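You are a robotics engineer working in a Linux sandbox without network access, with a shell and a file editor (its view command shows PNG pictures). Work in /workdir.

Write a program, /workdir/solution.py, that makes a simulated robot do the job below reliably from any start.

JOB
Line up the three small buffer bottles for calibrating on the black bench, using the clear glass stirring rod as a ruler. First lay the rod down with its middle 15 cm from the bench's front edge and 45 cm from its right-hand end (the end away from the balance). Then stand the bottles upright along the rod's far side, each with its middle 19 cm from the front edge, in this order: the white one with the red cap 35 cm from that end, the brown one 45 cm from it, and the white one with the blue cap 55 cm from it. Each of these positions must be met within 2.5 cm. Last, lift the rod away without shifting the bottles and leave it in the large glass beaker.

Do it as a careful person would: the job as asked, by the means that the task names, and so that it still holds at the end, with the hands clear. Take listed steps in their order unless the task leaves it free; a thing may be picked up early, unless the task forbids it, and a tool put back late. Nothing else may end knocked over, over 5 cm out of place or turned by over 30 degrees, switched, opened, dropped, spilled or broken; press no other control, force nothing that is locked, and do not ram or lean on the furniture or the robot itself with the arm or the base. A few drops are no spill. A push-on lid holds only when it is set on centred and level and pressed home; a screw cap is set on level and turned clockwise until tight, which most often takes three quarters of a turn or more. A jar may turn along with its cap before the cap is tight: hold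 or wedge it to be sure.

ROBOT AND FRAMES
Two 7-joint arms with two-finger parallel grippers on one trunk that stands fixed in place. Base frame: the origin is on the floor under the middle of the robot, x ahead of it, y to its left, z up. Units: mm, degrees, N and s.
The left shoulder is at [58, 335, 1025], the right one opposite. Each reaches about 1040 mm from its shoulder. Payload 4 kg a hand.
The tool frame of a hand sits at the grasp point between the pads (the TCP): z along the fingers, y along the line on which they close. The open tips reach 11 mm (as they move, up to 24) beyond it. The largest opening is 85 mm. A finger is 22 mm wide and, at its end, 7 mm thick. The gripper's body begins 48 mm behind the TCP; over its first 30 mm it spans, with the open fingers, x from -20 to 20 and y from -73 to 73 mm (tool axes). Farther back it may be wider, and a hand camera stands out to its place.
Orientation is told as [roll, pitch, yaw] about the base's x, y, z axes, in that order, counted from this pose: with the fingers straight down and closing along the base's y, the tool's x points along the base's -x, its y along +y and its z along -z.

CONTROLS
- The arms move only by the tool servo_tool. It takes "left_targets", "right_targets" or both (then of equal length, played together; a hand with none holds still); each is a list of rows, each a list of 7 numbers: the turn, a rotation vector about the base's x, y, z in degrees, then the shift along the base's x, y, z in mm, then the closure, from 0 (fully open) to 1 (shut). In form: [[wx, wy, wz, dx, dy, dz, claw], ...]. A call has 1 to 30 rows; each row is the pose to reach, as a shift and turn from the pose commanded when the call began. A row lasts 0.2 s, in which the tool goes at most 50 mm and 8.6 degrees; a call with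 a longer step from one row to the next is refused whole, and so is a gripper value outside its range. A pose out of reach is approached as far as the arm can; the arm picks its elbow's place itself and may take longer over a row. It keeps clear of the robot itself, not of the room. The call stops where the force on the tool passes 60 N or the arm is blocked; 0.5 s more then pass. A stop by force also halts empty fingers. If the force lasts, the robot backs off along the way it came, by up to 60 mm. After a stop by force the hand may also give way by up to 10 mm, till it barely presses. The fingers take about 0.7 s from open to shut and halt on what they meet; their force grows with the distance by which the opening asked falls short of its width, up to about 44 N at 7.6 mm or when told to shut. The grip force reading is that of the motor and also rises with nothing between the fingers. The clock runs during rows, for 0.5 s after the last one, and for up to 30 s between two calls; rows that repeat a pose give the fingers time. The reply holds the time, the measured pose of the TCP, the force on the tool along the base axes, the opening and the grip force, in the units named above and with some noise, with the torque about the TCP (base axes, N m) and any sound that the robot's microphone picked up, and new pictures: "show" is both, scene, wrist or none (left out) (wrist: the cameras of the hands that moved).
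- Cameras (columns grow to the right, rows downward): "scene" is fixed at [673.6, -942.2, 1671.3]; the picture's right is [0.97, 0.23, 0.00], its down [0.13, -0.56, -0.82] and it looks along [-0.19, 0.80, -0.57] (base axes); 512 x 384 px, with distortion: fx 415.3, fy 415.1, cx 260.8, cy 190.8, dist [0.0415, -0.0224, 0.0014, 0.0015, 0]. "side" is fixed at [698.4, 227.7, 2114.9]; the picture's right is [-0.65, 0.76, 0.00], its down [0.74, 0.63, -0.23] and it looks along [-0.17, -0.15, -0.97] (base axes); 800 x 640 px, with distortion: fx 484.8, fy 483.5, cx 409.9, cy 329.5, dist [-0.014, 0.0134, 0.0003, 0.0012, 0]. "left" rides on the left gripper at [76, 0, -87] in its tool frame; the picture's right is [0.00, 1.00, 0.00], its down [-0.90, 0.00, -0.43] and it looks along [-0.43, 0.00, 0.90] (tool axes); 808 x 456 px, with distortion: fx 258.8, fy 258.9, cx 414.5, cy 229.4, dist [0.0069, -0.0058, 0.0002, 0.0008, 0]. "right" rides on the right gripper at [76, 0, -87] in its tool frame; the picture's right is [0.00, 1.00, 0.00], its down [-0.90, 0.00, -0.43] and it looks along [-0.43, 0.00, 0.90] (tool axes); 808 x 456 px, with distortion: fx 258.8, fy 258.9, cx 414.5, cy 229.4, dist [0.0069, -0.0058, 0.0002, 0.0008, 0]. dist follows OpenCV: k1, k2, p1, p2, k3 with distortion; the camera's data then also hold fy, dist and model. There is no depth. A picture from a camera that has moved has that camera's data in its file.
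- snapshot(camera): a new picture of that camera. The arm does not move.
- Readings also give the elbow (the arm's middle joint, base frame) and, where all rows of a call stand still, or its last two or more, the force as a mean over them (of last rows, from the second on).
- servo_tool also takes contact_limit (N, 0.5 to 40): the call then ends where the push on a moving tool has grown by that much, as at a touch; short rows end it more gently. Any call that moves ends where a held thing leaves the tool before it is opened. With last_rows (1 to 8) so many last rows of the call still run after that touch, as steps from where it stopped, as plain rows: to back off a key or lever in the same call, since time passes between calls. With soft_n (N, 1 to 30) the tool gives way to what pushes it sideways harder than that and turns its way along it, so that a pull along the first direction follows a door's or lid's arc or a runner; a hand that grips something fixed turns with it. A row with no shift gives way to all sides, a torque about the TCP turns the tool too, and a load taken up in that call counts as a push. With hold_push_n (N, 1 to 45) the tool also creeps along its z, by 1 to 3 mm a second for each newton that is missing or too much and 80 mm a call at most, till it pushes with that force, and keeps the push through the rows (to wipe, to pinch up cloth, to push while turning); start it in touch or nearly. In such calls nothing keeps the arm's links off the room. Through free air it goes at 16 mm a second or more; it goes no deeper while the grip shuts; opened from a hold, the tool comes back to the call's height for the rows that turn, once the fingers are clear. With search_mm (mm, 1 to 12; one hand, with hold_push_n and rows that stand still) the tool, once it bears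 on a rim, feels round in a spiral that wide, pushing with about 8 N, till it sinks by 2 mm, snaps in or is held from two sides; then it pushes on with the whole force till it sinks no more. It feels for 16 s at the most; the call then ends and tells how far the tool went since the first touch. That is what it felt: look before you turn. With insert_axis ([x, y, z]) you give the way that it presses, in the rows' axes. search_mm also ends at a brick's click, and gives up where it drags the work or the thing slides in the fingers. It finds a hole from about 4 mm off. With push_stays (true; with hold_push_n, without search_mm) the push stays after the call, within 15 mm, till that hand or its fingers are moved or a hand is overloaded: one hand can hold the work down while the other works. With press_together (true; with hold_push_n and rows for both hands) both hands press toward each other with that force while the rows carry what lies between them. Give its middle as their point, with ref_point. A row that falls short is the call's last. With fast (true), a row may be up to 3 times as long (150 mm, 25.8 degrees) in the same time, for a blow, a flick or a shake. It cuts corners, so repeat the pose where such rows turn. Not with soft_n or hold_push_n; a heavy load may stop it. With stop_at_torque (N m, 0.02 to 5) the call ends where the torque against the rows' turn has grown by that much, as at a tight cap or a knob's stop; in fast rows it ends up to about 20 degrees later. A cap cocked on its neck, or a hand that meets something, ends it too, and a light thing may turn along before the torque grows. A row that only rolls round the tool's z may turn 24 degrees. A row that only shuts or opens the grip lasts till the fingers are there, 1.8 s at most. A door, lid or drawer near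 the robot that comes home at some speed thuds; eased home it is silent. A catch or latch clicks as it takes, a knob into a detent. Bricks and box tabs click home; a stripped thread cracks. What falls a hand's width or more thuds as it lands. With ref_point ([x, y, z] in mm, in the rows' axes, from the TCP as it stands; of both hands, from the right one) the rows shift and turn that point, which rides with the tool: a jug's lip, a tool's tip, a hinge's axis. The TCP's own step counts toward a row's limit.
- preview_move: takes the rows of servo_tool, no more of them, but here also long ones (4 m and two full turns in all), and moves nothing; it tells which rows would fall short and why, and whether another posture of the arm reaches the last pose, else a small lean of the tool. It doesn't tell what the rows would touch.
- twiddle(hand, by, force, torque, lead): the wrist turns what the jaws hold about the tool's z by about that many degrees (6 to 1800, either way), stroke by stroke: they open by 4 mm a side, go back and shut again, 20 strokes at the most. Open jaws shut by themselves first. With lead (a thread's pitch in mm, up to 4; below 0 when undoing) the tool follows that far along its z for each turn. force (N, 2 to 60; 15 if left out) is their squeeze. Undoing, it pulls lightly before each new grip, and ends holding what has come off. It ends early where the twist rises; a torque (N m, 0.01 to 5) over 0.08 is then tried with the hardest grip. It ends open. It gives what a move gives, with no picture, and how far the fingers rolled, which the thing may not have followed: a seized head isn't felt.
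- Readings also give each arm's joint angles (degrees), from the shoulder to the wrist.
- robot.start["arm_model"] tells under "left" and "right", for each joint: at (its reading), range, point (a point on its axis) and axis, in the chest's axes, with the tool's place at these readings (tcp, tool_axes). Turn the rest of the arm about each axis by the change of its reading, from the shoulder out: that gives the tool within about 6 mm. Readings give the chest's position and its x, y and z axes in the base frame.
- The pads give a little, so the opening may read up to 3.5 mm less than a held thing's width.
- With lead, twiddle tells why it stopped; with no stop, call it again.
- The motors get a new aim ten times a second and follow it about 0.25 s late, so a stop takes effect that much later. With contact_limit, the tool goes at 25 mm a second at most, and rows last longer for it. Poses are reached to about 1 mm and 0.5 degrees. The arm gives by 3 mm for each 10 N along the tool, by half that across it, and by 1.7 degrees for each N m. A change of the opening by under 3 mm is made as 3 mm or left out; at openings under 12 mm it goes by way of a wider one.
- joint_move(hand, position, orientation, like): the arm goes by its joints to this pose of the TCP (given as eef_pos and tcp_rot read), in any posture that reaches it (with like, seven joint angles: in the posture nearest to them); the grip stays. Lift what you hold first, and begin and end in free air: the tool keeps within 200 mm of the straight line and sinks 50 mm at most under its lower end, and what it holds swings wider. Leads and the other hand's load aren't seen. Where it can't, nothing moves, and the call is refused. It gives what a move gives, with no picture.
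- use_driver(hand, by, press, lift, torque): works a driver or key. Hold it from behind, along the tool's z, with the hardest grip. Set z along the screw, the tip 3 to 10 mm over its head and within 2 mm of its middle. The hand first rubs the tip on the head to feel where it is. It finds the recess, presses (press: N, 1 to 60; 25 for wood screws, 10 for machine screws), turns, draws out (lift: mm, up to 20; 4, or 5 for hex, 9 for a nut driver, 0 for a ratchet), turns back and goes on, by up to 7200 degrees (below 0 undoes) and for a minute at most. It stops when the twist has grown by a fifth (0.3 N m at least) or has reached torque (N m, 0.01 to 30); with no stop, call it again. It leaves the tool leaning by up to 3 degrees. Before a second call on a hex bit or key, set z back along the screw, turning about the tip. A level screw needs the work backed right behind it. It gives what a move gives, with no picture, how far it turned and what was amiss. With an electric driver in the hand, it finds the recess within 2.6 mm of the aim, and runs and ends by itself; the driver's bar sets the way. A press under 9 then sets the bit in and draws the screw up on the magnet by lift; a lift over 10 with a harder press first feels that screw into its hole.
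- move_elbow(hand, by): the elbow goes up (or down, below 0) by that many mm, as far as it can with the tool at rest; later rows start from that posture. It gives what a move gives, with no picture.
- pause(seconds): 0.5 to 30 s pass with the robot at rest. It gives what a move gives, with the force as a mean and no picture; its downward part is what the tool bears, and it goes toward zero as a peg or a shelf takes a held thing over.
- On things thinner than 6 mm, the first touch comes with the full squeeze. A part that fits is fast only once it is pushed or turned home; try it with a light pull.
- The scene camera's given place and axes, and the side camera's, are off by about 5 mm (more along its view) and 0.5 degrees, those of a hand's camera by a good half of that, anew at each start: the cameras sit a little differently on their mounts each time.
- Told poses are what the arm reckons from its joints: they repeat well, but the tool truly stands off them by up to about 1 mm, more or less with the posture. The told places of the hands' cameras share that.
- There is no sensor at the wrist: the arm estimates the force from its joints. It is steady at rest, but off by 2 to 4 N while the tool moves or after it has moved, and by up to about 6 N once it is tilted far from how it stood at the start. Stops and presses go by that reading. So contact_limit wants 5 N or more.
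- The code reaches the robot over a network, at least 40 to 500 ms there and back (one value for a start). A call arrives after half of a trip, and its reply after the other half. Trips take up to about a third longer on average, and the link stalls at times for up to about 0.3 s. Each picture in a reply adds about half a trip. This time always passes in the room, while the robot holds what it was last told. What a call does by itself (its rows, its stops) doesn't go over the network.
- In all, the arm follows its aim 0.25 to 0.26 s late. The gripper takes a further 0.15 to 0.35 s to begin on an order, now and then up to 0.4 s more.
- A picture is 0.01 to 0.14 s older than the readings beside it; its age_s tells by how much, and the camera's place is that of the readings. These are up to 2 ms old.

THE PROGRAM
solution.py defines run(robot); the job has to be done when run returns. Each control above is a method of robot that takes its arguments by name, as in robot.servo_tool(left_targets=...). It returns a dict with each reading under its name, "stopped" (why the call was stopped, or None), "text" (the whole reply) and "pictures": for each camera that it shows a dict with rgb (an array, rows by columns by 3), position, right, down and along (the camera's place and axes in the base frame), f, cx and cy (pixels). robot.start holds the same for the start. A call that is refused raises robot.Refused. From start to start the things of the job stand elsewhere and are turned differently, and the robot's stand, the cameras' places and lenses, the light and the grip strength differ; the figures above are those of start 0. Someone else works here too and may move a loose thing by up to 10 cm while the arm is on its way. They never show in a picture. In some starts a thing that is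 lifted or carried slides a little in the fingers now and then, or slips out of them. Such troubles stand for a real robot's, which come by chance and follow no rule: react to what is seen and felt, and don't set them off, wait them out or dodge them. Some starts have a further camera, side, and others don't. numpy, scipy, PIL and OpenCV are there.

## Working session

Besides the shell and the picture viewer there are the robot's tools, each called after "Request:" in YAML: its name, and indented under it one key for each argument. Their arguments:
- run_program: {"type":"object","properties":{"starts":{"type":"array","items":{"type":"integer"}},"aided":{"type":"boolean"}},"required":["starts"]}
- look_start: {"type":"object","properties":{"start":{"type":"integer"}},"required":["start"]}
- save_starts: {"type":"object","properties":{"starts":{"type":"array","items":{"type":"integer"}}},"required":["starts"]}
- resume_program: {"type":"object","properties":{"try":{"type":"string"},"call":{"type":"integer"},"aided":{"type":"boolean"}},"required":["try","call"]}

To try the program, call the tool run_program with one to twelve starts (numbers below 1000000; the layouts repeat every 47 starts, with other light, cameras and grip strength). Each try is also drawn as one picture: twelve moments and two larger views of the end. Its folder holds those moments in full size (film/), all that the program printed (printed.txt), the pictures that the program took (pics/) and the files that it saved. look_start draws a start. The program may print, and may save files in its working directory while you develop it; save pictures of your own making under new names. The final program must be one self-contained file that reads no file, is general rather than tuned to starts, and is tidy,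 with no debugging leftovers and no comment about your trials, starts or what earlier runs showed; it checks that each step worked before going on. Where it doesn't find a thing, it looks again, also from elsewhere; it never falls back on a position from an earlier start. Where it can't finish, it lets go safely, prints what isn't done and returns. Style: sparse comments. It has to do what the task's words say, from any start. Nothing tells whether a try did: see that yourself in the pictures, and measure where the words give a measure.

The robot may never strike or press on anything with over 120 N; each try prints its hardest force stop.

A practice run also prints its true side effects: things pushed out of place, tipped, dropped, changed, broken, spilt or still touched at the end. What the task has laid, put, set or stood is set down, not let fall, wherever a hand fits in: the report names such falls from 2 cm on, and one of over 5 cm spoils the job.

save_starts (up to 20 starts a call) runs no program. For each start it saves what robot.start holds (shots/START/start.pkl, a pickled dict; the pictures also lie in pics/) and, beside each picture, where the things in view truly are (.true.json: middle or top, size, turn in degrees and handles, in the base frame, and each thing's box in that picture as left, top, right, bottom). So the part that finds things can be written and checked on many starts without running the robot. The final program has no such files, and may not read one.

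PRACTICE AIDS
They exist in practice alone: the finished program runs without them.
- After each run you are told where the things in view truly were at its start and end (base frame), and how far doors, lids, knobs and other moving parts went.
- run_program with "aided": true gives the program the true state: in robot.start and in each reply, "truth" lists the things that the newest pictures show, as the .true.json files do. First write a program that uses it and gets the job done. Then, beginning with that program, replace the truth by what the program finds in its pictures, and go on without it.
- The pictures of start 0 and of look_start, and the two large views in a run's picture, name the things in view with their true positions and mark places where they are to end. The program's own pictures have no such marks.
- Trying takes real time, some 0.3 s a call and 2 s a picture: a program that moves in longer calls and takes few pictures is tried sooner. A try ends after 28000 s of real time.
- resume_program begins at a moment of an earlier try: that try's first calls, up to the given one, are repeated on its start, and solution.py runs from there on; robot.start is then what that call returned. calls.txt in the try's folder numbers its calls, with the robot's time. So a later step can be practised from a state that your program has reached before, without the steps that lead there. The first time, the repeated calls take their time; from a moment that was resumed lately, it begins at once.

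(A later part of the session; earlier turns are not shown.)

View /workdir/view/b.png

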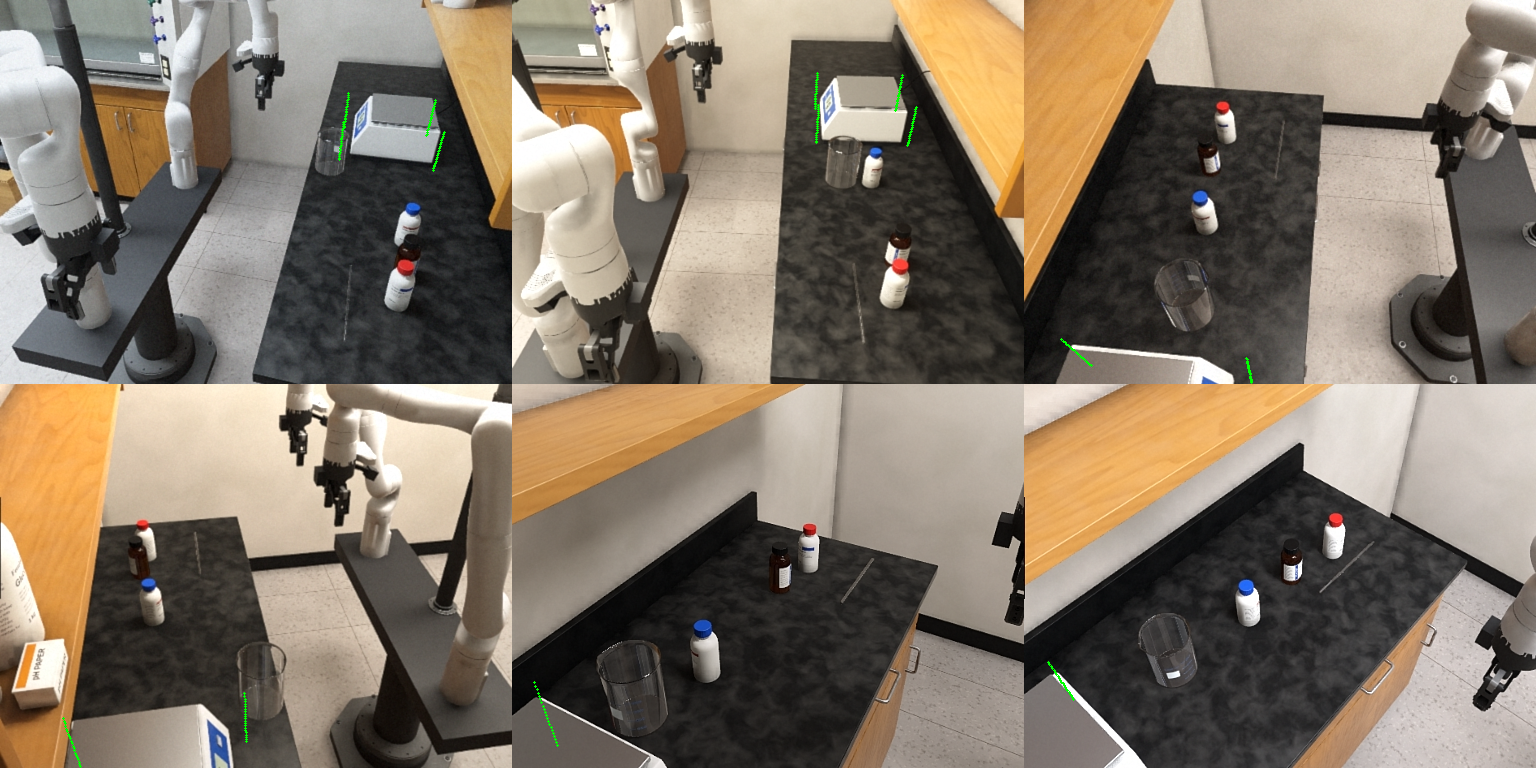

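```bash
cd /workdir; mkdir -p src; cat > src/a_head.py <<'E'
"""Line up three buffer bottles along a glass rod, then leave the rod in the beaker.

Units are mm and degrees, in the robot's base frame. Places on the bench are given as
(from the front edge, from the right-hand end).
"""
from collections import namedtuple
from functools import lru_cache
from itertools import product

import cv2
import numpy as np
from scipy.optimize import least_squares
from scipy.spatial.transform import Rotation

ROD_PLACE = (150.0, 450.0)
BOTTLE_PLACES = {"red": (190.0, 350.0), "brown": (190.0, 450.0), "blue": (190.0, 550.0)}
FINGER_ROOM = 5.0  # rod and bottles each keep this much farther apart, to let the hand in
CLOSE_ENOUGH = 17.0

ROD_LENGTH, ROD_RADIUS = 250.0, 3.5
BOTTLE_RADIUS, SHOULDER_HEIGHT = 28.0, 106.0
CAP_RADIUS = {"red": 17.5, "brown": 20.0, "blue": 17.5}
CAP_FOOT, BOTTLE_HEIGHT = 114.0, 133.0
BEAKER_RADIUS, BEAKER_HEIGHT, BEAKER_FLOOR = 54.0, 146.0, 4.0
BENCH_DEPTH, WORK_LENGTH = 580.0, 980.0
KEEP_OUT = (((120, 960, 0), (480, 1260, 172)),  # the balance
            ((325, -30, 470), (700, 2000, 1500)),  # the wall shelf
            ((BENCH_DEPTH, -30, 0), (700, 2000, 1500)))  # the wall

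SHOULDERS = {"left": np.array([58.0, 335.0, 1025.0]), "right": np.array([58.0, -335.0, 1025.0])}
UPPER_ARM, FOREARM, WRIST_TO_TCP, REACH = 422.0, 316.0, 309.5, 733.0
FULL_GAP, ROD_GAP, CAP_GAP = 85.3, 20.0, 60.0

X, Y, Z = np.eye(3)
Pose = namedtuple("Pose", "p R")
Rod = namedtuple("Rod", "middle axis")
Bottle = namedtuple("Bottle", "foot axis")


class Setback(Exception):
    """A step did not work; it can be tried again after a new look."""


# ---------------------------------------------------------------- geometry

def unit(v):
    return v / np.linalg.norm(v, axis=-1, keepdims=True)


def flat(v):
    return v * (1.0, 1.0, 0.0)


def apart(a, b):
    return float(np.linalg.norm(flat(a - b)))


def heading(v):
    return float(np.degrees(np.arctan2(v[1], v[0])))


def level(azimuth):
    return np.array([np.cos(np.radians(azimuth)), np.sin(np.radians(azimuth)), 0.0])


def turn(axis, degrees):
    return Rotation.from_rotvec(np.radians(degrees) * axis).as_matrix()


def turn_between(R0, R1):
    return Rotation.from_matrix(R1 @ R0.T).as_rotvec(degrees=True)


def aim(azimuth, tilt):
    """Fingers tilted from straight down towards azimuth, with the camera on top."""
    ahead, s, c = level(azimuth), np.sin(np.radians(tilt)), np.cos(np.radians(tilt))
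    x, z = c * ahead + s * Z, s * ahead - c * Z
    return np.column_stack([x, np.cross(z, x), z])


def shifted(pose, by):
    return Pose(pose.p + by, pose.R)


def to_base(pose, points):
    return pose.p + points @ pose.R.T


def to_tool(pose, points):
    return (points - pose.p) @ pose.R


def between(a, b, step, degrees, ease=False):
    """Poses on the way from a to b, b included."""
    w = turn_between(a.R, b.R)
    n = max(np.linalg.norm(b.p - a.p) / step, np.linalg.norm(w) / degrees, 1.0)
    if ease and n > 1:
        n = int(np.ceil(n)) + 1
        shares = np.cumsum(np.r_[0.5, np.ones(n - 2), 0.5]) / (n - 1)
    else:
        shares = np.linspace(0, 1, int(np.ceil(n)) + 1)[1:]
    turns = Rotation.from_rotvec(np.outer(shares, w), degrees=True).as_matrix()
    return [Pose(a.p + s * (b.p - a.p), T @ a.R) for s, T in zip(shares, turns)]


def rod_points(rod, count=26):
    return rod.middle + np.outer(np.linspace(-0.5, 0.5, count) * ROD_LENGTH, rod.axis)


class Bench:
    """The bench top, with its origin at the front right-hand corner."""

    def __init__(self, corner, inward):
        self.corner, self.inward, self.along = corner, inward, np.cross(Z, inward)
        self.axes = np.array([self.inward, self.along, Z])

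    @property
    def height(self):
        return self.corner[2]

    def point(self, depth, length, height=0.0):
        return self.corner + np.array([depth, length, height]) @ self.axes

    def local(self, points):
        return (points - self.corner) @ self.axes.T
E
cat > src/c_plan.py <<'E'


# ---------------------------------------------------------------- planning

def finger_tip(gap):
    """How far the finger tips reach beyond the TCP."""
    return np.sqrt(57.5 ** 2 - (gap / 2 - 5.3) ** 2) - 33.0


def box_points(*spans, pitch=11.0):
    ticks = [np.linspace(lo, hi, int(np.ceil((hi - lo) / pitch)) + 1) for lo, hi in spans]
    points = np.array(list(product(*ticks)))
    return points[((points == points.min(0)) | (points == points.max(0))).any(1)]


def tube_points(radius, heights, count=16):
    return np.array([radius * level(a) + h * Z for h in heights for a in np.arange(count) * 360 / count])


@lru_cache(maxsize=None)
def hand_points(gap):
    """The outline of the hand and wrist in the tool frame."""
    y, tip = gap / 2, finger_tip(gap)
    knuckle, driver = np.array([0, y + 26, tip - 50]), np.array([0, 56 + gap / 12, -64 - gap / 4])
    half = [box_points((-11, 11), (y, y + 7), (tip - 38, tip)),
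            box_points((-11, 11), (y + 7, y + 13), (tip - 42, tip - 7)),
            box_points((-14, 14), (y + 2, y + 32), (tip - 57, tip - 42)),
            box_points((-20, 20), (y + 2, y + 13), (-85, tip - 58))]
    half += [box_points((-14, 14), (-7, 7), (-5, 5), pitch=14) + at for at in np.linspace(knuckle, driver, 5)]
    half = np.vstack(half)
    return np.vstack([half, half * (1, -1, 1),
                      box_points((-16, 16), (-41, 41), (-104, -50), pitch=14),
                      box_points((-56, -33), (-19, 19), (-121, -85)),
                      box_points((40, 98), (-16, 16), (-125, -85), pitch=14),
                      box_points((36, 80), (-46, 46), (-166, -138), pitch=16),
                      tube_points(38, np.arange(-102, -260, -15)),
                      tube_points(55, (-270, -310, -350))])


def wrist_strain(side, pose):
    """0 for an easy posture, growing towards the joints' limits; infinite out of reach."""
    finger = pose.R[:, 2]
    line = pose.p - WRIST_TO_TCP * finger - SHOULDERS[side]
    span = np.linalg.norm(line)
    if not 290 < span <= REACH + 0.5:
        return np.inf
    hinge = unit(np.cross(Z, line))
    droop = np.degrees(np.arccos((FOREARM ** 2 + span ** 2 - UPPER_ARM ** 2) / (2 * FOREARM * span)))
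    forearm = turn(hinge, droop) @ line / span
    wrist_axis = unit(np.cross(forearm, finger))
    bend, twist, roll = np.degrees(np.arccos(np.clip(
        [forearm @ finger, hinge @ wrist_axis, -pose.R[:, 1] @ wrist_axis], -1, 1)))
    if not 16 < bend < 113 or twist > 125 or roll > 145:
        return np.inf
    return max(0, 35 - bend) / 10 + max(0, twist - 80) / 20 + max(0, roll - 115) / 15


def drawn_in(side, pose, back):
    """The pose, moved along back as far as is needed to bring it within reach."""
    line = pose.p - WRIST_TO_TCP * pose.R[:, 2] - SHOULDERS[side]
    ahead = -line @ back
    room = REACH ** 2 - line @ line + ahead ** 2
    return shifted(pose, back * max(0.0, ahead - np.sqrt(room))) if room > 0 else pose


class Obstacles:
    """What a hand and its load must keep clear of."""

    def __init__(self, bench, bottles, beaker):
        self.bench, self.beaker, self.posts = bench, beaker, []
        for name, bottle in bottles.items():
            if bottle.axis[2] > 0.9:
                self.posts += [(bottle.foot, BOTTLE_RADIUS, SHOULDER_HEIGHT),
                               (bottle.foot, CAP_RADIUS[name], BOTTLE_HEIGHT)]
            else:
                self.posts += [(bottle.foot + s * bottle.axis, BOTTLE_RADIUS + 3, 2 * BOTTLE_RADIUS)
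                               for s in (15, 45, 75, 110)]

    def clearance(self, points):
        local = self.bench.local(points)
        gaps = [np.maximum(np.subtract(lo, local), local - hi).max(1).min() for lo, hi in KEEP_OUT]
        rings = [(np.hypot(*(points - at).T[:2]) - radius, height) for at, radius, height in self.posts]
        if self.beaker is not None:
            wall = np.abs(np.hypot(*(points - self.beaker).T[:2]) - BEAKER_RADIUS) - 3
            rings.append((wall, BEAKER_HEIGHT))
        for out, height in rings:
            gaps.append(np.hypot(np.maximum(out, 0), np.maximum(local[:, 2] - height, 0)).min())
        return min(gaps)

    def cost(self, side, path, outline, least, ample=20.0):
        """What it costs to take the outline along the path; infinite if it can't be done."""
        strain = max(wrist_strain(side, pose) for pose in path)
        poses = path[:1]
        for a, b in zip(path, path[1:]):
            if strain < np.inf:
                leg = between(a, b, 20.0, 8.0)
                strain = max(strain, wrist_strain(side, leg[len(leg) // 2]))
                poses = poses + leg
        room = np.inf
        for pose in poses:
            if strain == np.inf or room < least:
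                break
            room = min(room, self.clearance(to_base(pose, outline)))
        return np.inf if room < least else strain + 6 * max(0.0, 1 - room / ample) ** 2

    def route(self, side, start, end, outline, least):
        """Cost and poses of a way that stays low where there is room for it."""
        back, (a, b) = -self.bench.inward, self.bench.local(np.array([start.p, end.p]))
        high = (BEAKER_HEIGHT + 10) * Z
        ways = [(0.0, []),
                (0.5, [Pose(self.bench.point(b[0], a[1], a[2]), end.R)]),
                (0.5, [Pose(self.bench.point(a[0], b[1], b[2]), start.R)]),
                (1.0, [shifted(start, 70 * back), shifted(end, -60 * back)]),
                (1.5, [shifted(start, 80 * back), shifted(end, 70 * back)]),
                (5.0, [drawn_in(side, shifted(pose, high), back) for pose in (start, end)])]
        best = np.inf, None
        for detour, via in ways:
            if detour < best[0]:
                cost = detour + self.cost(side, [start, *via, end], outline, least)
                if cost < best[0]:
                    best = cost, [*via, end]
        return best


def cheapest(options, complete, most=40):
    """The best plan among options (cost, ...), which complete turns into (added cost, plan)."""
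    best = np.inf, None
    options = sorted((o for o in options if o[0] < np.inf), key=lambda o: o[0])
    for count, (cost, *option) in enumerate(options):
        if cost >= best[0] or (count >= most and best[1] is not None) or count >= 10 * most:
            break
        added, plan = complete(*option)
        if cost + added < best[0]:
            best = cost + added, plan
    return best[1]


RodHold = namedtuple("RodHold", "end offset lean roll")
Plan = namedtuple("Plan", "side hold carry")


def rod_grasp(rod, hold):
    """The pose that pinches the lying rod, with the finger tips on the bench.

    The camera faces the given end (1 or -1) and the pinch lies offset towards it. The hand
    leans along the rod and rolls round it, away from the robot.
    """
    axis = hold.end * rod.axis
    R = turn(axis, -hold.roll * np.sign(axis[1])) @ aim(heading(axis), hold.lean)
    sunk = 11 * abs(R[2, 0]) + (ROD_RADIUS + 7) * abs(R[2, 1])
    depth = finger_tip(2 * ROD_RADIUS) + (ROD_RADIUS - sunk) / R[2, 2]
    return Pose(rod.middle + hold.offset * axis - depth * R[:, 2], R)


def rod_approach(side, grasp, bench):
    """From above everything to just over the rod; the middle pose is the one to look from."""
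    return [drawn_in(side, shifted(grasp, up * Z - back * bench.inward), -bench.inward)
            for up, back in ((175, 30), (60, 0), (12, 0))]


def rod_grasps(room, rod, offsets):
    """Each feasible way to take the rod, as (cost, side, hold)."""
    for side, end, offset, lean in product(SHOULDERS, (1, -1), offsets, (0, -12, 12, -25, 25)):
        feasible = 0
        for roll in (0, 3, 6, 8, 10, 12, 13, 14, 15, 16):
            hold = RodHold(end, offset, lean, roll)
            grasp = rod_grasp(rod, hold)
            if wrist_strain(side, shifted(grasp, 6 * Z)) == np.inf or roll + abs(lean) / 2 > 16:
                continue
            cost = room.cost(side, [grasp], hand_points(ROD_GAP), 4.0)
            yield cost + (roll / 7) ** 2 + abs(lean) / 12 + (offset / 90) ** 2, side, hold
            feasible += 1
            if feasible == 3 or cost < 0.1:
                break


def plan_rod_move(room, rod, goal, sides=tuple(SHOULDERS)):
    """Hold and carrying path that lay the rod at goal."""
    goal = Rod(goal.middle, goal.axis if goal.axis @ rod.axis >= 0 else -goal.axis)
    back, hand = -room.bench.inward, hand_points(ROD_GAP)

    def complete(side, hold):
        grasp = rod_grasp(rod, hold)
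        load = to_tool(grasp, rod_points(rod))
        for roll in (0, 3, 6, 9, 12, 15):
            R = rod_grasp(goal, hold._replace(roll=roll)).R
            down = Pose(goal.middle - R @ load.mean(0), R)
            if wrist_strain(side, shifted(down, 25 * Z)) < np.inf:
                break
        else:
            return np.inf, None
        cost = (roll / 9) ** 2 + room.cost(side, [*rod_approach(side, grasp, room.bench), grasp], hand, 4.0) / 2
        cost += room.cost(side, [*rod_approach(side, down, room.bench), down], hand, 4.0)
        if cost == np.inf:
            return cost, None
        lifted = drawn_in(side, shifted(grasp, 25 * Z + 8 * back), back)
        way_cost, way = room.route(side, lifted, shifted(down, 25 * Z), np.vstack([hand, load]), 4.0)
        return cost + way_cost, way and Plan(side, hold, [lifted, *way, down])

    options = rod_grasps(room, rod, (0, -25, 25, -50, 50, -75, 75, -100, 100))
    return cheapest((o for o in options if o[1] in sides), complete)


def beaker_poses(beaker, held, azimuth, slant):
    """Poses to look at the beaker, to start down into it and to stand the held rod in it."""
    ahead = level(azimuth)
    R = aim(azimuth, 90 - slant + np.degrees(np.arctan2(held.axis[2], held.axis[0])))
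    foot = R @ (held.middle - held.axis * ROD_LENGTH / 2)
    sweep = (BEAKER_HEIGHT - BEAKER_FLOOR) * np.tan(np.radians(slant))
    look = Pose(beaker - 70 * ahead + (BEAKER_HEIGHT + 150) * Z, aim(azimuth, 35))
    above = Pose(beaker - 15 * ahead + (BEAKER_HEIGHT + 25) * Z - foot, R)
    inside = Pose(beaker - sweep / 2 * ahead + (BEAKER_FLOOR + 4) * Z - foot, R)
    return look, above, inside


def plan_insertion(room, side, start, held):
    """Cost and (azimuth, slant) of the best way to take the held rod from start into the beaker."""
    outline = np.vstack([hand_points(ROD_GAP), rod_points(held)])
    options = []
    for azimuth, slant in product(range(-90, 91, 15), (25, 20)):
        poses = beaker_poses(room.beaker, held, azimuth, slant)
        cost = sum(wrist_strain(side, pose) for pose in poses) + (25 - slant) / 5
        options.append((cost + abs(azimuth - heading(start.R[:, 0])) / 90, poses, azimuth, slant))
    for cost, poses, azimuth, slant in sorted(options, key=lambda o: o[0]):
        if cost < np.inf:
            cost += room.cost(side, [start, *poses[:2]], outline, 15.0)
        if cost < np.inf:
            cost += room.cost(side, list(poses[1:]), outline, 4.0, ample=8.0)
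        if cost < np.inf:
            return cost, (azimuth, slant)
    return np.inf, None


def plan_rod_stow(room, rod):
    """Hold and lifting path after which the rod can be stood in the beaker."""
    back, hand = -room.bench.inward, hand_points(ROD_GAP)

    def complete(side, hold):
        grasp = rod_grasp(rod, hold)
        held = Rod(to_tool(grasp, rod.middle), hold.end * rod.axis @ grasp.R)
        approach = rod_approach(side, grasp, room.bench)
        cost = room.cost(side, [*approach, grasp], hand, 4.0) / 2
        lift = [drawn_in(side, shifted(grasp, up * Z + out * back), back) for up, out in ((20, 5), (90, 40), (230, 60))]
        if cost < np.inf:
            cost += room.cost(side, [grasp, *lift], np.vstack([hand, rod_points(held)]), 4.0) / 2
        if cost < np.inf:
            cost += plan_insertion(room, side, lift[-1], held)[0]
        return cost, Plan(side, hold, lift)

    return cheapest(rod_grasps(room, rod, (47, 50, 53, 70, 85, 100)), complete)


def cap_grasp(foot, azimuth, tilt):
    """The pose that takes a standing bottle by its cap, with the pads clear of the shoulder."""
    R = aim(azimuth, tilt)
    return Pose(foot + (CAP_FOOT + 10.5) * Z - (finger_tip(38) - 12) * R[:, 2], R)


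def cap_approach(grasp):
    return [shifted(grasp, 25 * Z - 70 * grasp.R[:, 2]), grasp]


def plan_bottle_move(room, foot, goal):
    """Hold (azimuth, tilt) and carrying path that stand the bottle at goal."""
    hand = hand_points(CAP_GAP)
    body = tube_points(BOTTLE_RADIUS, (0, 45, 90))

    def ways(side, place, tilt):
        straight = heading(place - SHOULDERS[side])
        found = []
        for azimuth in straight + np.arange(-45, 46, 15):
            grasp = cap_grasp(place, azimuth, tilt)
            cost = wrist_strain(side, shifted(grasp, 25 * Z)) + abs(azimuth - straight) / 60
            if cost < np.inf:
                found.append((cost + room.cost(side, cap_approach(grasp), hand, 5.0), azimuth))
        return sorted(found)[:3]

    def complete(side, tilt, azimuth, last_azimuth):
        grasp, down = cap_grasp(foot, azimuth, tilt), cap_grasp(goal, last_azimuth, tilt)
        lifted = shifted(grasp, 25 * Z)
        outline = np.vstack([hand_points(40.0), to_tool(grasp, foot + body)])
        cost, way = room.route(side, lifted, shifted(down, 25 * Z), outline, 4.0)
        return cost, way and Plan(side, (azimuth, tilt), [lifted, *way, down])

    options = [(a[0] + b[0] + abs(tilt - 38) / 15 + abs(a[1] - b[1]) / 90, side, tilt, a[1], b[1])
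               for side, tilt in product(SHOULDERS, (22, 30, 38, 46, 54, 62))
               for a, b in product(ways(side, foot, tilt), ways(side, goal, tilt))]
    return cheapest(options, complete, most=12)
E
cat > dev/tplan.py <<'E'
import sys, json, glob, time
ns={}
exec(open('/workdir/src/a_head.py').read()+open('/workdir/src/c_plan.py').read(), ns); globals().update(ns)
def truth(i):
    T={}
    for f in glob.glob(f'/workdir/shots/{i%47}/pics/*.true.json'):
        for t in json.load(open(f))['things']: T[t['name']]=t
    b=T['balance bench top']['top']; bench=Bench(np.array([b[0]-230,b[1]-500,835.]),X)
    f=lambda n:np.array([*T[n]['centre'][:2],835.])
    bottles={k:Bottle(f(n+' buffer bottle'),Z) for k,n in (('red','acid'),('brown','neutral'),('blue','alkaline'))}
    return bench,bottles,f('large beaker'),Rod(f('stirring rod')+3.5*Z,Y)
if __name__=='__main__':
  for i in map(int,sys.argv[1:]) if len(sys.argv)>1 else range(47):
    bench,bottles,beaker,rod=truth(i); t=time.time()
    goal=Rod(bench.point(145,450,3.5),Y)
    p=plan_rod_move(Obstacles(bench,bottles,beaker),rod,goal); s=f'{i}: '
    s+= f'{p.side[0]} {tuple(p.hold)} n{len(p.carry)} {time.time()-t:.1f}s' if p else 'NONE'
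    for k in bottles:
        t=time.time(); g=bench.point(195,BOTTLE_PLACES[k][1])
        p=plan_bottle_move(Obstacles(bench,{a:b for a,b in bottles.items() if a!=k},beaker),bottles[k].foot,g)
        s+= f' | {p.side[0]} {p.hold[0]:.0f},{p.hold[1]} n{len(p.carry)}{"HIGH" if p.carry[1].p[2]>1050 else ""}' if p else ' | NONE'
        bottles[k]=Bottle(g,Z)
    t=time.time(); room=Obstacles(bench,bottles,beaker)
    p=plan_rod_stow(room,goal)
    if p:
        g=rod_grasp(goal,p.hold); held=Rod(to_tool(g,goal.middle),p.hold.end*goal.axis@g.R)
        c,w=plan_insertion(room,p.side,p.carry[-1],held)
        s+= f' | {p.side[0]} {tuple(p.hold)} clr {room.clearance(to_base(g,hand_points(20.))):.0f} {w} {c:.1f} {time.time()-t:.1f}s'
    else: s+=' | NONE'
    print(s,flush=True)
E
python3 dev/tplan.py
```

```text
0: r (1, 0, 0, 0) n3 0.1s | r 11,30 n3 | r 18,30 n3 | l -19,38 n3 | l (-1, 50, 0, 3) clr 8 (-75, 25) 1.6 0.9s
1: r (1, 25, 0, 6) n3 0.2s | r 9,30 n3 | r 18,38 n3 | l -6,30 n3 | l (-1, 50, 0, 3) clr 8 (-15, 20) 7.0 1.8s
2: r (1, -50, 0, 0) n3 0.2s | r 13,30 n3 | r 20,38 n3 | l -7,30 n3 | NONE
3: r (1, -75, 0, 0) n3 0.2s | r 12,30 n3 | r 20,38 n3 | l -1,22 n4 | l (1, 50, 0, 3) clr 8 (60, 25) 0.3 0.7s
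4: r (1, 0, 0, 0) n3 0.1s | r 10,30 n3 | r 16,30 n3 | l -11,30 n3 | r (1, 50, 0, 3) clr 8 (75, 25) 0.7 1.0s
5: r (1, 0, 0, 0) n3 0.1s | r -1,30 n4 | r 8,30 n4 | l -20,30 n3 | l (-1, 50, 0, 8) clr 8 (-75, 25) 1.5 0.9s
6: r (1, -75, 0, 0) n4 0.2s | r -1,30 n3 | r 8,38 n4 | l -22,30 n3 | r (1, 50, 0, 3) clr 8 (75, 25) 0.5 0.8s
7: r (1, -50, 0, 3) n3 0.1s | r 9,30 n3 | r 15,30 n3 | l -12,30 n3 | l (-1, 50, 0, 3) clr 8 (-75, 25) 1.8 0.9s
8: r (1, 0, 0, 0) n3 0.2s | r 13,30 n3 | r 21,38 n3 | l -12,30 n3 | l (1, 50, 0, 3) clr 8 (75, 25) 0.2 0.8s
9: r (1, 0, 0, 0) n3 0.1s | r 11,30 n3 | r 16,30 n3 | l -7,30 n3 | r (1, 50, 0, 3) clr 8 (75, 25) 0.6 1.0s
10: r (1, 0, 0, 0) n3 0.1s | r 10,30 n3 | r 15,38 n3 | r 26,38 n3 | l (1, 50, 0, 3) clr 8 (75, 25) 0.9 0.9s
11: r (1, 0, 0, 0) n3 0.1s | r 6,30 n3 | r 12,30 n3 | l -17,30 n3 | l (1, 50, 0, 3) clr 8 (45, 25) 1.0 0.9s
12: r (1, -50, 0, 0) n3 0.2s | r 9,30 n3 | r 17,38 n3 | l -14,30 n3 | l (1, 50, 0, 3) clr 8 (30, 25) 1.8 0.7s
13: r (1, -75, 0, 13) n3 0.1s | r 9,38 n3 | r 0,46 n3 | l -15,38 n3 | l (1, 50, 0, 3) clr 8 (45, 25) 0.7 0.5s
14: r (1, 0, 0, 0) n3 0.2s | r 11,30 n3 | r 20,38 n3 | l -12,30 n3 | l (1, 50, 0, 3) clr 8 (90, 25) 0.4 0.8s
15: r (-1, 100, 0, 6) n4 0.2s | r 6,30 n3 | r 14,30 n3 | r 30,38 n3 | l (-1, 50, 0, 3) clr 8 (-45, 25) 0.7 0.9s
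16: r (1, 0, 0, 0) n3 0.1s | r 8,30 n3 | r 14,30 n3 | l -9,38 n3 | l (-1, 50, 0, 8) clr 8 (-90, 25) 1.5 1.1s
17: r (1, -50, 0, 0) n3 0.2s | r 5,38 n3 | r 14,38 n3 | l -16,38 n3 | l (1, 50, 0, 3) clr 8 (45, 25) 0.6 0.5s
18: r (1, -75, 0, 8) n3 0.2s | r 8,38 n3 | r 2,46 n3 | l -4,30 n3 | l (1, 50, 0, 3) clr 8 (-15, 25) 3.9 0.8s
19: r (1, 0, 0, 0) n3 0.1s | r 5,30 n3 | r 14,30 n3 | l -8,30 n3 | NONE
20: r (1, 0, 0, 0) n3 0.2s | r 14,30 n3 | r 20,38 n3 | l -14,30 n3 | l (1, 50, 0, 3) clr 8 (45, 25) 0.6 0.8s
21: r (1, -75, 0, 10) n3 0.1s | r 8,38 n3 | r 13,38 n3 | l -12,30 n3 | l (1, 50, 0, 3) clr 8 (45, 25) 0.8 0.6s
22: r (1, 0, 0, 0) n3 0.1s | r 8,30 n4 | r 14,38 n4 | r 28,38 n3 | l (1, 50, 0, 3) clr 8 (45, 25) 1.0 1.1s
23: r (1, 0, 0, 0) n3 0.1s | r 5,30 n3 | r 16,30 n3 | r 28,38 n3 | l (-1, 50, 0, 3) clr 8 (-75, 25) 1.1 0.9s
24: r (1, -50, 0, 0) n3 0.1s | r 10,30 n4 | r 15,38 n4 | l -10,30 n3 | l (-1, 50, 0, 3) clr 8 (-75, 25) 0.4 0.8s
25: r (1, 0, 0, 0) n3 0.1s | r 6,30 n3 | r 17,30 n3 | l -9,30 n3 | l (-1, 50, 0, 3) clr 8 (-90, 25) 0.8 1.1s
26: r (1, 25, 0, 3) n3 0.2s | r 6,30 n4 | r 15,38 n4 | l -11,30 n3 | l (1, 50, 0, 3) clr 8 (75, 25) 1.5 0.9s
27: r (1, 0, 0, 0) n3 0.1s | r 8,30 n3 | r 17,38 n3 | l -15,30 n3 | l (-1, 50, 0, 3) clr 8 (-60, 25) 0.3 0.9s
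28: r (1, -100, 12, 3) n4 0.2s | r 5,30 n3 | r 13,38 n3 | r 26,38 n3 | l (1, 50, 0, 3) clr 8 (45, 25) 0.9 1.1s
29: r (1, 0, 0, 0) n3 0.1s | r 9,30 n3 | r 16,30 n3 | r 27,38 n3 | l (-1, 50, 0, 3) clr 8 (-90, 25) 0.1 0.8s
30: r (1, -50, 0, 0) n3 0.2s | r 41,38 n4 | r 15,38 n3 | r 24,38 n3 | l (1, 50, 0, 3) clr 8 (45, 25) 0.6 0.5s
31: r (1, -50, 0, 0) n3 0.1s | r 3,30 n4 | r 8,30 n4 | l -21,30 n3 | r (1, 50, 0, 3) clr 8 (75, 25) 0.2 0.9s
32: r (1, 0, 0, 0) n3 0.1s | r 6,30 n3 | r 13,30 n3 | l -20,30 n3 | l (1, 50, 0, 3) clr 8 (45, 25) 1.2 1.0s
33: r (1, 0, 0, 0) n3 0.1s | r 7,30 n3 | r 16,30 n3 | r 30,38 n3 | r (1, 50, 0, 3) clr 8 (15, 25) 0.9 1.1s
34: r (1, -50, 0, 6) n3 0.2s | r 6,30 n3 | r 13,30 n3 | r 29,38 n3 | r (1, 50, 0, 3) clr 8 (75, 25) 0.9 1.0s
35: r (-1, 75, 0, 3) n3 0.2s | r 11,30 n3 | r 16,30 n3 | l -9,30 n3 | l (1, 50, 0, 3) clr 8 (45, 25) 0.9 0.9s
36: r (1, -100, 0, 12) n3 0.1s | r 10,38 n3 | r 17,38 n3 | l -13,38 n3 | l (-1, 50, 0, 6) clr 8 (-30, 25) 1.3 0.7s
37: r (1, 0, 0, 0) n3 0.1s | r 5,30 n3 | r 15,30 n3 | r 25,38 n3 | l (1, 50, 0, 3) clr 8 (45, 20) 2.9 1.4s
38: r (1, 0, 0, 0) n3 0.2s | r 15,30 n3 | r 20,38 n3 | l -8,30 n3 | NONE
39: r (1, -25, 0, 0) n3 0.2s | r 12,38 n3 | r 18,38 n3 | l -4,30 n3 | l (1, 50, 0, 3) clr 8 (60, 25) 0.3 0.6s
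40: r (1, 0, 0, 0) n3 0.1s | r 1,30 n3 | r 13,30 n3 | l -12,30 n3 | r (1, 50, 0, 6) clr 8 (90, 25) 0.0 0.9s
41: r (1, -50, 0, 3) n3 0.1s | r 10,38 n3 | r 15,38 n3 | l -17,38 n3 | l (1, 50, 0, 3) clr 8 (30, 25) 2.0 0.8s
42: r (1, 25, 0, 3) n3 0.1s | r 4,30 n3 | r 13,30 n3 | l -20,38 n3 | r (1, 50, 0, 6) clr 8 (90, 25) 0.0 0.9s
43: r (1, 0, 0, 0) n3 0.1s | r 10,30 n3 | r 16,30 n3 | l -8,30 n3 | l (1, 50, 0, 3) clr 8 (60, 25) 0.5 0.9s
44: r (1, -75, 12, 8) n3 0.1s | r 11,38 n3 | r 5,46 n3 | l -13,38 n3 | NONE
45: r (1, 0, 0, 0) n3 0.1s | r 4,30 n3 | r 10,30 n3 | l -22,30 n3 | l (-1, 50, 0, 8) clr 8 (-90, 25) 1.7 0.9s
46: r (1, -25, 0, 0) n3 0.1s | r 10,30 n3 | r 16,30 n3 | l -15,30 n3 | l (1, 50, 0, 3) clr 8 (75, 25) 0.4 1.0s
```

```bash
cd /workdir; python3 - <<'E'
s=open('src/c_plan.py').read()
a=s.index('def beaker_poses'); b=s.index('def plan_rod_stow')
s=s[:a]+'''def beaker_poses(beaker, held, azimuth, slant):
    """Poses to look at the beaker, to start down into it and to stand the held rod in it.

    The rod enters at the given slant and ends at RESTING_SLANT, its top towards azimuth.
    """
    ahead = level(azimuth)

    def with_foot_at(foot, lean):
        R = aim(azimuth, 90 - lean + np.degrees(np.arctan2(held.axis[2], held.axis[0])))
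        return Pose(foot - R @ (held.middle - held.axis * ROD_LENGTH / 2), R)

    sweep = (BEAKER_HEIGHT - BEAKER_FLOOR) * np.tan(np.radians(RESTING_SLANT))
    return [Pose(beaker - 105 * ahead + (BEAKER_HEIGHT + 130) * Z, aim(azimuth, 42)),
            with_foot_at(beaker - 15 * ahead + (BEAKER_HEIGHT + 25) * Z, slant),
            with_foot_at(beaker - sweep / 2 * ahead + (BEAKER_FLOOR + 4) * Z, RESTING_SLANT)]


def plan_insertion(room, side, start, held):
    """Cost and (azimuth, slant) of the best way to take the held rod from start into the beaker."""
    outline = np.vstack([hand_points(ROD_GAP), rod_points(held)])

    def complete(way):
        look, above, inside = beaker_poses(room.beaker, held, *way)
        cost = room.cost(side, [look, above], outline, 12.0)
        if cost < np.inf:
            cost += room.cost(side, [start, look], outline, 12.0)
        if cost < np.inf:
            cost += room.cost(side, [above, inside], outline, 4.0, ample=8.0)
        return cost, way

    options = [(max(wrist_strain(side, pose) for pose in beaker_poses(room.beaker, held, *way))
                + abs(way[0] - heading(start.R[:, 0])) / 90 + (RESTING_SLANT - way[1]) / 20, way)
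               for way in product(range(-90, 91, 15), (RESTING_SLANT, 15, 5))]
    return cheapest(options, complete, most=5)


'''+s[b:]
s=s.replace('''    """The best plan among options (cost, ...), which complete turns into (added cost, plan)."""''','''    """The best (cost, plan) among options (cost, ...), which complete turns into (added cost, plan)."""''')
s=s.replace('''            best = cost + added, plan
    return best[1]''','''            best = cost + added, plan
    return best''')
s=s.replace("if o[1] in sides), complete)","if o[1] in sides), complete)[1]").replace("85, 100)), complete)","85, 100)), complete, most=10)[1]").replace("complete, most=12)","complete, most=12)[1]")
open('src/c_plan.py','w').write(s)
s=open('src/a_head.py').read()
s=s.replace("CLOSE_ENOUGH = 17.0\n","CLOSE_ENOUGH = 17.0\nRESTING_SLANT = 25\n")
open('src/a_head.py','w').write(s)
E
python3 dev/tplan.py | sed 's/:.*|/:/' | paste - - 
```

```text
0: r (1, 50, 0, 3) clr 8 (30, 15) 1.2 0.7s	1: l (1, 50, 0, 3) clr 8 (45, 15) 1.2 0.5s
2: l (1, 50, 0, 3) clr 8 (45, 5) 4.3 0.5s	3: l (1, 50, 0, 3) clr 8 (60, 25) 0.4 0.5s
4: r (1, 50, 0, 3) clr 8 (90, 25) 0.0 0.6s	5: r (1, 50, 0, 3) clr 8 (75, 15) 1.3 0.6s
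6: r (1, 50, 0, 3) clr 8 (90, 25) 0.0 0.5s	7: l (-1, 50, 0, 3) clr 8 (-75, 25) 1.8 0.8s
8: l (1, 50, 0, 3) clr 8 (75, 25) 0.2 0.4s	9: r (1, 50, 0, 3) clr 8 (90, 25) 0.0 0.6s
10: l (1, 50, 0, 3) clr 8 (75, 25) 0.9 0.5s	11: l (1, 50, 0, 3) clr 8 (60, 25) 0.5 0.4s
12: l (1, 50, 0, 3) clr 8 (45, 25) 0.6 0.4s	13: l (1, 50, 0, 3) clr 8 (45, 25) 0.7 0.4s
14: l (1, 50, 0, 3) clr 8 (90, 25) 0.4 0.4s	15: l (-1, 50, 0, 3) clr 8 (-45, 25) 0.7 0.4s
16: r (1, 50, 0, 3) clr 8 (90, 15) 0.5 0.6s	17: l (1, 50, 0, 3) clr 8 (45, 25) 0.6 0.4s
18: l (1, 50, 0, 3) clr 8 (45, 15) 1.0 0.5s	19: l (-1, 50, 0, 3) clr 8 (-30, 5) 5.2 0.5s
20: l (1, 50, 0, 3) clr 8 (45, 25) 0.6 0.4s	21: l (1, 50, 0, 3) clr 8 (45, 25) 0.8 0.4s
22: l (1, 50, 0, 3) clr 8 (60, 25) 0.5 0.4s	23: l (-1, 50, 0, 3) clr 8 (-75, 25) 1.1 0.6s
24: l (-1, 50, 0, 3) clr 8 (-75, 25) 0.4 0.5s	25: r (1, 50, 0, 3) clr 8 (75, 25) 0.2 0.5s
26: l (1, 50, 0, 3) clr 8 (75, 25) 1.5 0.7s	27: l (-1, 50, 0, 3) clr 8 (-75, 25) 0.3 0.5s
28: l (1, 50, 0, 3) clr 8 (60, 25) 0.5 0.4s	29: l (-1, 50, 0, 3) clr 8 (-90, 25) 0.1 0.4s
30: l (1, 50, 0, 3) clr 8 (45, 25) 0.6 0.4s	31: r (1, 50, 0, 3) clr 8 (75, 25) 0.3 0.5s
32: l (1, 50, 0, 3) clr 8 (45, 25) 1.2 0.5s	33: r (1, 50, 0, 3) clr 8 (90, 25) 0.0 0.7s
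34: r (1, 50, 0, 3) clr 8 (90, 25) 0.0 0.5s	35: l (1, 50, 0, 3) clr 8 (60, 25) 0.5 0.4s
36: l (1, 50, 0, 3) clr 8 (30, 25) 1.0 0.4s	37: l (1, 50, 0, 3) clr 8 (45, 15) 1.5 0.4s
38: l (-1, 50, 0, 3) clr 8 (-30, 15) 1.6 0.5s	39: l (1, 50, 0, 3) clr 8 (60, 25) 0.4 0.4s
40: r (1, 50, 0, 3) clr 8 (90, 25) 0.0 0.5s	41: l (1, 50, 0, 3) clr 8 (45, 25) 0.6 0.4s
42: r (1, 50, 0, 3) clr 8 (90, 25) 0.0 0.5s	43: l (1, 50, 0, 3) clr 8 (60, 25) 0.5 0.4s
44: l (-1, 50, 0, 6) clr 8 (-30, 5) 5.0 0.5s	45: r (1, 50, 0, 6) clr 8 (90, 15) 0.5 0.7s
46: l (1, 50, 0, 3) clr 8 (75, 25) 0.4 0.4s	
```

```bash
cd /workdir; cat > src/d_arm.py <<'E'


# ---------------------------------------------------------------- motion

class Arm:
    def __init__(self, robot, side):
        self.robot, self.side, self.reading = robot, side, robot.start
        self.outward = np.sign(SHOULDERS[side][1])
        self.opening = self.gap
        self.trail = []  # where the hand has been since it took hold of something

    @property
    def pose(self):
        angles = Rotation.from_euler("xyz", self.reading[self.side + "_tcp_rot"], degrees=True)
        return Pose(np.array(self.reading[self.side + "_eef_pos"]), angles.as_matrix() @ np.diag([-1, 1, -1]))

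    @property
    def gap(self):
        return self.reading[self.side + "_finger_gap"]

    def rows(self, poses):
        now, claw = self.pose, float(np.clip(1 - self.opening / FULL_GAP, 0, 1))
        return {self.side + "_targets": [[*map(float, (*turn_between(now.R, q.R), *(q.p - now.p))), claw]
                                         for q in poses]}

    def play(self, poses, **options):
        """Runs through the poses, one to a row; tells why it was stopped, if it was."""
        for first in range(0, len(poses), 30):
            try:
                self.reading = self.robot.servo_tool(**self.rows(poses[first:first + 30]), **options)
            except self.robot.Refused as refusal:
                raise Setback(f"a move was refused: {refusal}")
            if self.reading["stopped"]:
                return self.reading["stopped"]

    def go(self, *path, step=40.0, **options):
        for pose in path:
            if self.trail:
                self.trail.append(self.pose)
            stopped = self.play(between(self.pose, pose, step, min(7.0, step / 4), ease=True), **options)
            if stopped:
                raise Setback(stopped)
            if np.linalg.norm(self.pose.p - pose.p) > 6 or np.linalg.norm(turn_between(self.pose.R, pose.R)) > 4:
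                raise Setback(f"the {self.side} hand fell short of its aim")

    def feel(self, pose, force=6.0, step=1.5):
        """Creeps towards the pose; tells whether it touched something on the way."""
        return bool(self.play(between(self.pose, pose, step, 2.0), contact_limit=force))

    def grip(self, opening):
        self.opening = opening
        self.play([self.pose])

    def can_reach(self, path):
        return "fall short" not in self.robot.preview_move(**self.rows(path))["text"]

    def look(self):
        return View(self.robot.snapshot(camera=self.side)["pictures"][self.side], self.pose, self.gap)

    def unwind(self):
        """Turns the camera to the far side, the way that brings the last joint off its end."""
        model = self.robot.start["arm_model"][self.side]
        way = -np.sign(self.reading[self.side + "_joint angles"][6] * model["axis"][6][2])
        if self.pose.R[0, 0] < -0.5:
            self.go(Pose(self.parking.p, turn(Z, 90 * way) @ self.pose.R))

    @property
    def parking(self):
        return Pose(np.array([470.0, 430.0 * self.outward, 1190.0]), aim(0, 10))

    def park(self):
        if np.linalg.norm(self.pose.p - self.parking.p) > 10 or self.pose.R[0, 0] < 0.9:
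            self.go(self.parking)
E
cat > src/e_job.py <<'E'


# ---------------------------------------------------------------- the job

class Job:
    def __init__(self, robot):
        self.robot = robot
        self.arms = {side: Arm(robot, side) for side in SHOULDERS}
        self.bench = self.rod = self.beaker = None
        self.bottles = {}
        self.lined_up = self.stowed = False

    def obstacles(self, without=None):
        return Obstacles(self.bench, {n: b for n, b in self.bottles.items() if n != without}, self.beaker)

    def employ(self, side):
        for arm in self.arms.values():
            if arm.side != side:
                arm.park()
        return self.arms[side]

    def lookout(self, arm, x=580.0, y=230.0):
        return Pose(np.array([x, y * arm.outward, 1190.0]), aim(0, 36))

    def overview(self):
        views = []
        for arm in self.arms.values():
            arm.opening = 0.0
            arm.go(self.lookout(arm))
            views.append(arm.look())
        return views

    def feel_bench(self):
        """Sets the bench's height by a light touch at a free spot."""
        arm, room = self.employ("right"), self.obstacles()
        spots = [Pose(self.bench.point(depth, length, finger_tip(0)), aim(0, 0))
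                 for depth, length in product((50, 90), (150, 250, 350, 450))]

        def space(pose):
            to_rod = np.hypot(*(rod_points(self.rod) - pose.p).T[:2]).min() if self.rod else np.inf
            return min(room.clearance(to_base(pose, hand_points(0.0))), to_rod, 60.0)

        spot = max(spots, key=space)
        arm.go(shifted(spot, 180 * Z), shifted(spot, 25 * Z))
        touched = arm.feel(shifted(spot, -25 * Z), force=7.0)
        height = arm.pose.p[2] - finger_tip(0)
        arm.go(shifted(spot, 180 * Z))
        if not touched:
            raise Setback("the bench top was not where it was seen")
        return height

    def rod_goal(self):
        return Rod(self.bench.point(ROD_PLACE[0] - FINGER_ROOM, ROD_PLACE[1], ROD_RADIUS), self.bench.along)

    def rod_in_place(self):
        return (self.rod is not None and apart(self.rod.middle, self.bench.point(*ROD_PLACE)) < CLOSE_ENOUGH
                and abs(self.rod.axis @ self.bench.inward) < 0.06)

    def bottle_in_place(self, name):
        bottle = self.bottles.get(name)
        return (bottle is not None and bottle.axis[2] > 0.9
                and apart(bottle.foot, self.bench.point(*BOTTLE_PLACES[name])) < CLOSE_ENOUGH)

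    def take_rod(self, plan):
        arm = self.employ(plan.side)
        arm.opening = ROD_GAP
        arm.go(*rod_approach(arm.side, rod_grasp(self.rod, plan.hold), self.bench)[:2])
        self.recheck_rod(arm)
        grasp = rod_grasp(self.rod, plan.hold)
        _, look, near = rod_approach(arm.side, grasp, self.bench)
        arm.go(look, step=15.0)
        arm.go(near, step=5.0, contact_limit=10)
        rise = 6.5 * abs(grasp.R[2, 1])  # the lower finger lifts by this as it closes
        for _ in range(2):
            arm.feel(shifted(grasp, -3 * Z))
            if arm.pose.p[2] < grasp.p[2] + rise + 2.5:
                break
        else:
            raise Setback("a finger came down on the rod")
        arm.play([Pose(flat(grasp.p) + (arm.pose.p[2] - rise - 0.8) * Z, grasp.R)])
        arm.grip(0.0)
        if not 3 < arm.gap < 10:
            raise Setback("the fingers missed the rod")
        arm.trail = [arm.pose]
        return arm, grasp

    def set_down(self, arm, pose, opening):
        arm.go(shifted(pose, 14 * Z), step=6.0)
        for _ in range(2):
            arm.feel(shifted(pose, -4 * Z))
            if arm.pose.p[2] < pose.p[2] + 3:
                break
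        arm.grip(opening)
        arm.trail = []

    def lay_rod(self, goal):
        plan = plan_rod_move(self.obstacles(), self.rod, goal)
        if plan is None:
            raise Setback("there is no safe way to move the rod")
        arm, grasp = self.take_rod(plan)
        lifted, *way, down = plan.carry
        arm.go(lifted, step=8.0)
        arm.go(*way, step=20.0)
        self.set_down(arm, down, ROD_GAP)
        arm.go(*rod_approach(arm.side, down, self.bench)[:0:-1], step=12.0)
        arm.go(rod_approach(arm.side, down, self.bench)[0])

    def stand_bottle(self, name, goal):
        plan = plan_bottle_move(self.obstacles(without=name), self.bottles[name].foot, goal)
        if plan is None:
            raise Setback(f"there is no safe way to move the {name} bottle")
        arm = self.employ(plan.side)
        arm.opening = CAP_GAP
        arm.go(cap_approach(cap_grasp(self.bottles[name].foot, *plan.hold))[0])
        self.recheck_bottle(arm, name)
        near, grasp = cap_approach(cap_grasp(self.bottles[name].foot, *plan.hold))
        arm.go(near, step=15.0)
        arm.go(grasp, step=5.0, contact_limit=10)
        arm.grip(0.0)
        if abs(arm.gap + 1 - 2 * CAP_RADIUS[name]) > 5:
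            raise Setback(f"the fingers missed the {name} bottle's cap")
        arm.trail = [arm.pose]
        lifted, *way, down = plan.carry
        arm.go(lifted, step=8.0)
        arm.go(*way, step=20.0)
        self.set_down(arm, down, CAP_GAP)
        arm.go(cap_approach(down)[0], step=15.0)

    def stow_rod(self):
        plan = plan_rod_stow(self.obstacles(), self.rod)
        if plan is None:
            raise Setback("there is no safe way to take the rod to the beaker")
        arm, grasp = self.take_rod(plan)
        held = Rod(to_tool(grasp, self.rod.middle), plan.hold.end * self.rod.axis @ grasp.R)
        arm.go(plan.carry[0], step=6.0)
        arm.go(*plan.carry[1:], step=20.0)
        way = plan_insertion(self.obstacles(), arm.side, arm.pose, held)[1]
        if way is None:
            raise Setback("there is no safe way into the beaker")
        arm.go(beaker_poses(self.beaker, held, *way)[0], step=25.0)
        self.recheck_beaker(arm)
        _, above, inside = beaker_poses(self.beaker, held, *way)
        arm.go(above, step=20.0)
        arm.trail.append(arm.pose)
        arm.feel(inside, force=8.0, step=5.0)
        arm.grip(30.0)
        arm.trail = []
        arm.go(shifted(inside, 15 * Z - 60 * inside.R[:, 2]), step=12.0)
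        arm.go(shifted(arm.pose, 70 * Z - 30 * flat(inside.R[:, 2])))

    def withdraw(self, arm):
        """Puts back what the hand still holds and brings the hand up clear of the bench."""
        if arm.trail and arm.gap > 3:
            first, *rest = arm.trail
            arm.go(*rest[:1:-1], step=20.0)
            self.set_down(arm, first, arm.gap + 15)
        arm.trail = []
        if arm.pose.p[2] < self.bench.height + 200:
            arm.grip(max(arm.opening, arm.gap + 15) if arm.opening < 1 else arm.opening)
            up = self.bench.height + 200 - arm.pose.p[2]
            start = arm.pose
            arm.go(*(drawn_in(arm.side, shifted(start, h * Z), -self.bench.inward) for h in (up / 3, up)), step=15.0)

    def next_step(self):
        if not self.lined_up and not self.rod_in_place():
            return self.lay_rod(self.rod_goal())
        for name, (depth, length) in BOTTLE_PLACES.items():
            if not self.bottle_in_place(name):
                return self.stand_bottle(name, self.bench.point(depth + FINGER_ROOM, length))
        self.lined_up = True
        self.stow_rod()

    def done(self):
        return self.stowed and all(map(self.bottle_in_place, BOTTLE_PLACES))

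    def work(self):
        for arm in self.arms.values():
            arm.unwind()
        self.survey()
        self.feel_bench()
        for _ in range(14):
            try:
                self.survey()
                if self.done():
                    break
                self.next_step()
            except Setback as setback:
                print("Trying again:", setback)
                for arm in self.arms.values():
                    self.withdraw(arm)
        for arm in self.arms.values():
            arm.park()


def run(robot):
    Job(robot).work()
E
cat > dev/harness.py <<'E'


# ======== development harness
import pickle as _pk, time as _time
_NAMES = {'acid buffer bottle': 'red', 'neutral buffer bottle': 'brown', 'alkaline buffer bottle': 'blue', 'stirring rod': 'rod', 'large beaker': 'beaker', 'balance bench top': 'bench'}
class _Spy:
    def __init__(s, robot):
        s.r = robot; s.start = robot.start; s.Refused = robot.Refused; s.truth = {}; s.last = dict(robot.start); s.n = 0; s.calls = 0
        s.log = open('log.txt', 'w'); s.see(robot.start); s.tag = ''
    def see(s, rep):
        s.last.update(rep); s.seen = set()
        for t in rep.get('truth') or []:
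            if t['name'] in _NAMES: s.truth[_NAMES[t['name']]] = t; s.seen.add(_NAMES[t['name']])
    def __getattr__(s, name):
        def call(**kw):
            import inspect
            who = [f.function for f in inspect.stack()[1:7] if f.function not in ('play', 'go', 'call', 'run', 'work', 'next_step', '<module>', '_run_code', '_run_module_as_main')]
            rep = getattr(s.r, name)(**kw); s.see(rep); s.calls += 1
            if name == 'snapshot':
                h = kw['camera']; s.n += 1
                d = dict(pic=rep['pictures'][h], cam=h, truth=dict(s.truth), seen=s.seen, who=who, n=s.n)
                if h in ('left', 'right'): d.update(pos=s.last[h + '_eef_pos'], rot=s.last[h + '_tcp_rot'], gap=s.last[h + '_finger_gap'])
                d['pic'] = dict(d['pic'], rgb=None); d['call'] = s.calls
                _pk.dump(d, open(f'v{s.n:03d}.pkl', 'wb'))
                print(s.calls, 'snap', s.n, h, who[:3], {k: (v['centre'], v['yaw'], v['tilt']) for k, v in s.truth.items() if k != 'bench'}, file=s.log, flush=True)
            elif name != 'preview_move':
                h = kw.get('hand') or ('left' if 'left_targets' in kw else 'right'); l = s.last
                print(s.calls, l['clock'], h[0], who[:2], l[h + '_eef_pos'], l[h + '_tcp_rot'], 'F', l[h + '_force'], 'gap', l[h + '_finger_gap'], 'q', [round(a) for a in l[h + '_joint angles']], (rep['stopped'] or '')[:110], [x for x in rep['text'].split('\n') if 'sound' in x or 'heard' in x], file=s.log, flush=True)
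            else: print(s.calls, 'preview', rep['text'], file=s.log, flush=True)
            return rep
        return call
E
cat > dev/aided.py <<'E'

class View:
    def __init__(s, *a): pass
def _upd(self):
    T = self.robot.truth; b = T['bench']['top']
    self.bench = Bench(np.array([b[0] - 230, b[1] - 500, 835.]), X)
    f = lambda n: np.array([*T[n]['centre'][:2], 835.])
    self.bottles = {k: Bottle(f(k), Z) for k in BOTTLE_PLACES}; self.beaker = f('beaker')
    self.rod = Rod(f('rod') + 3.5 * Z, level(T['rod']['yaw'])); self.stowed = T['rod']['centre'][2] > 900
def _survey(self): self.overview(); _upd(self)
def _rerod(self, arm):
    old = self.rod; arm.look(); _upd(self)
    if self.rod.axis @ old.axis < 0: self.rod = Rod(self.rod.middle, -self.rod.axis)
    if apart(old.middle, self.rod.middle) > 10: raise Setback('rod moved')
def _rebot(self, arm, name):
    old = self.bottles[name]; arm.look(); _upd(self)
    if apart(old.foot, self.bottles[name].foot) > 10: raise Setback('bottle moved')
def _rebeak(self, arm):
    old = self.beaker; arm.look(); _upd(self)
    if apart(old, self.beaker) > 10: print('beaker moved')
Job.survey, Job.recheck_rod, Job.recheck_bottle, Job.recheck_beaker = _survey, _rerod, _rebot, _rebeak
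E
cat > dev/tail.py <<'E'

_run = run
def run(robot):
    _run(_Spy(robot))
E
cat src/a_head.py src/c_plan.py src/d_arm.py src/e_job.py dev/harness.py dev/aided.py dev/tail.py > solution.py
```

```text
(no output)
```

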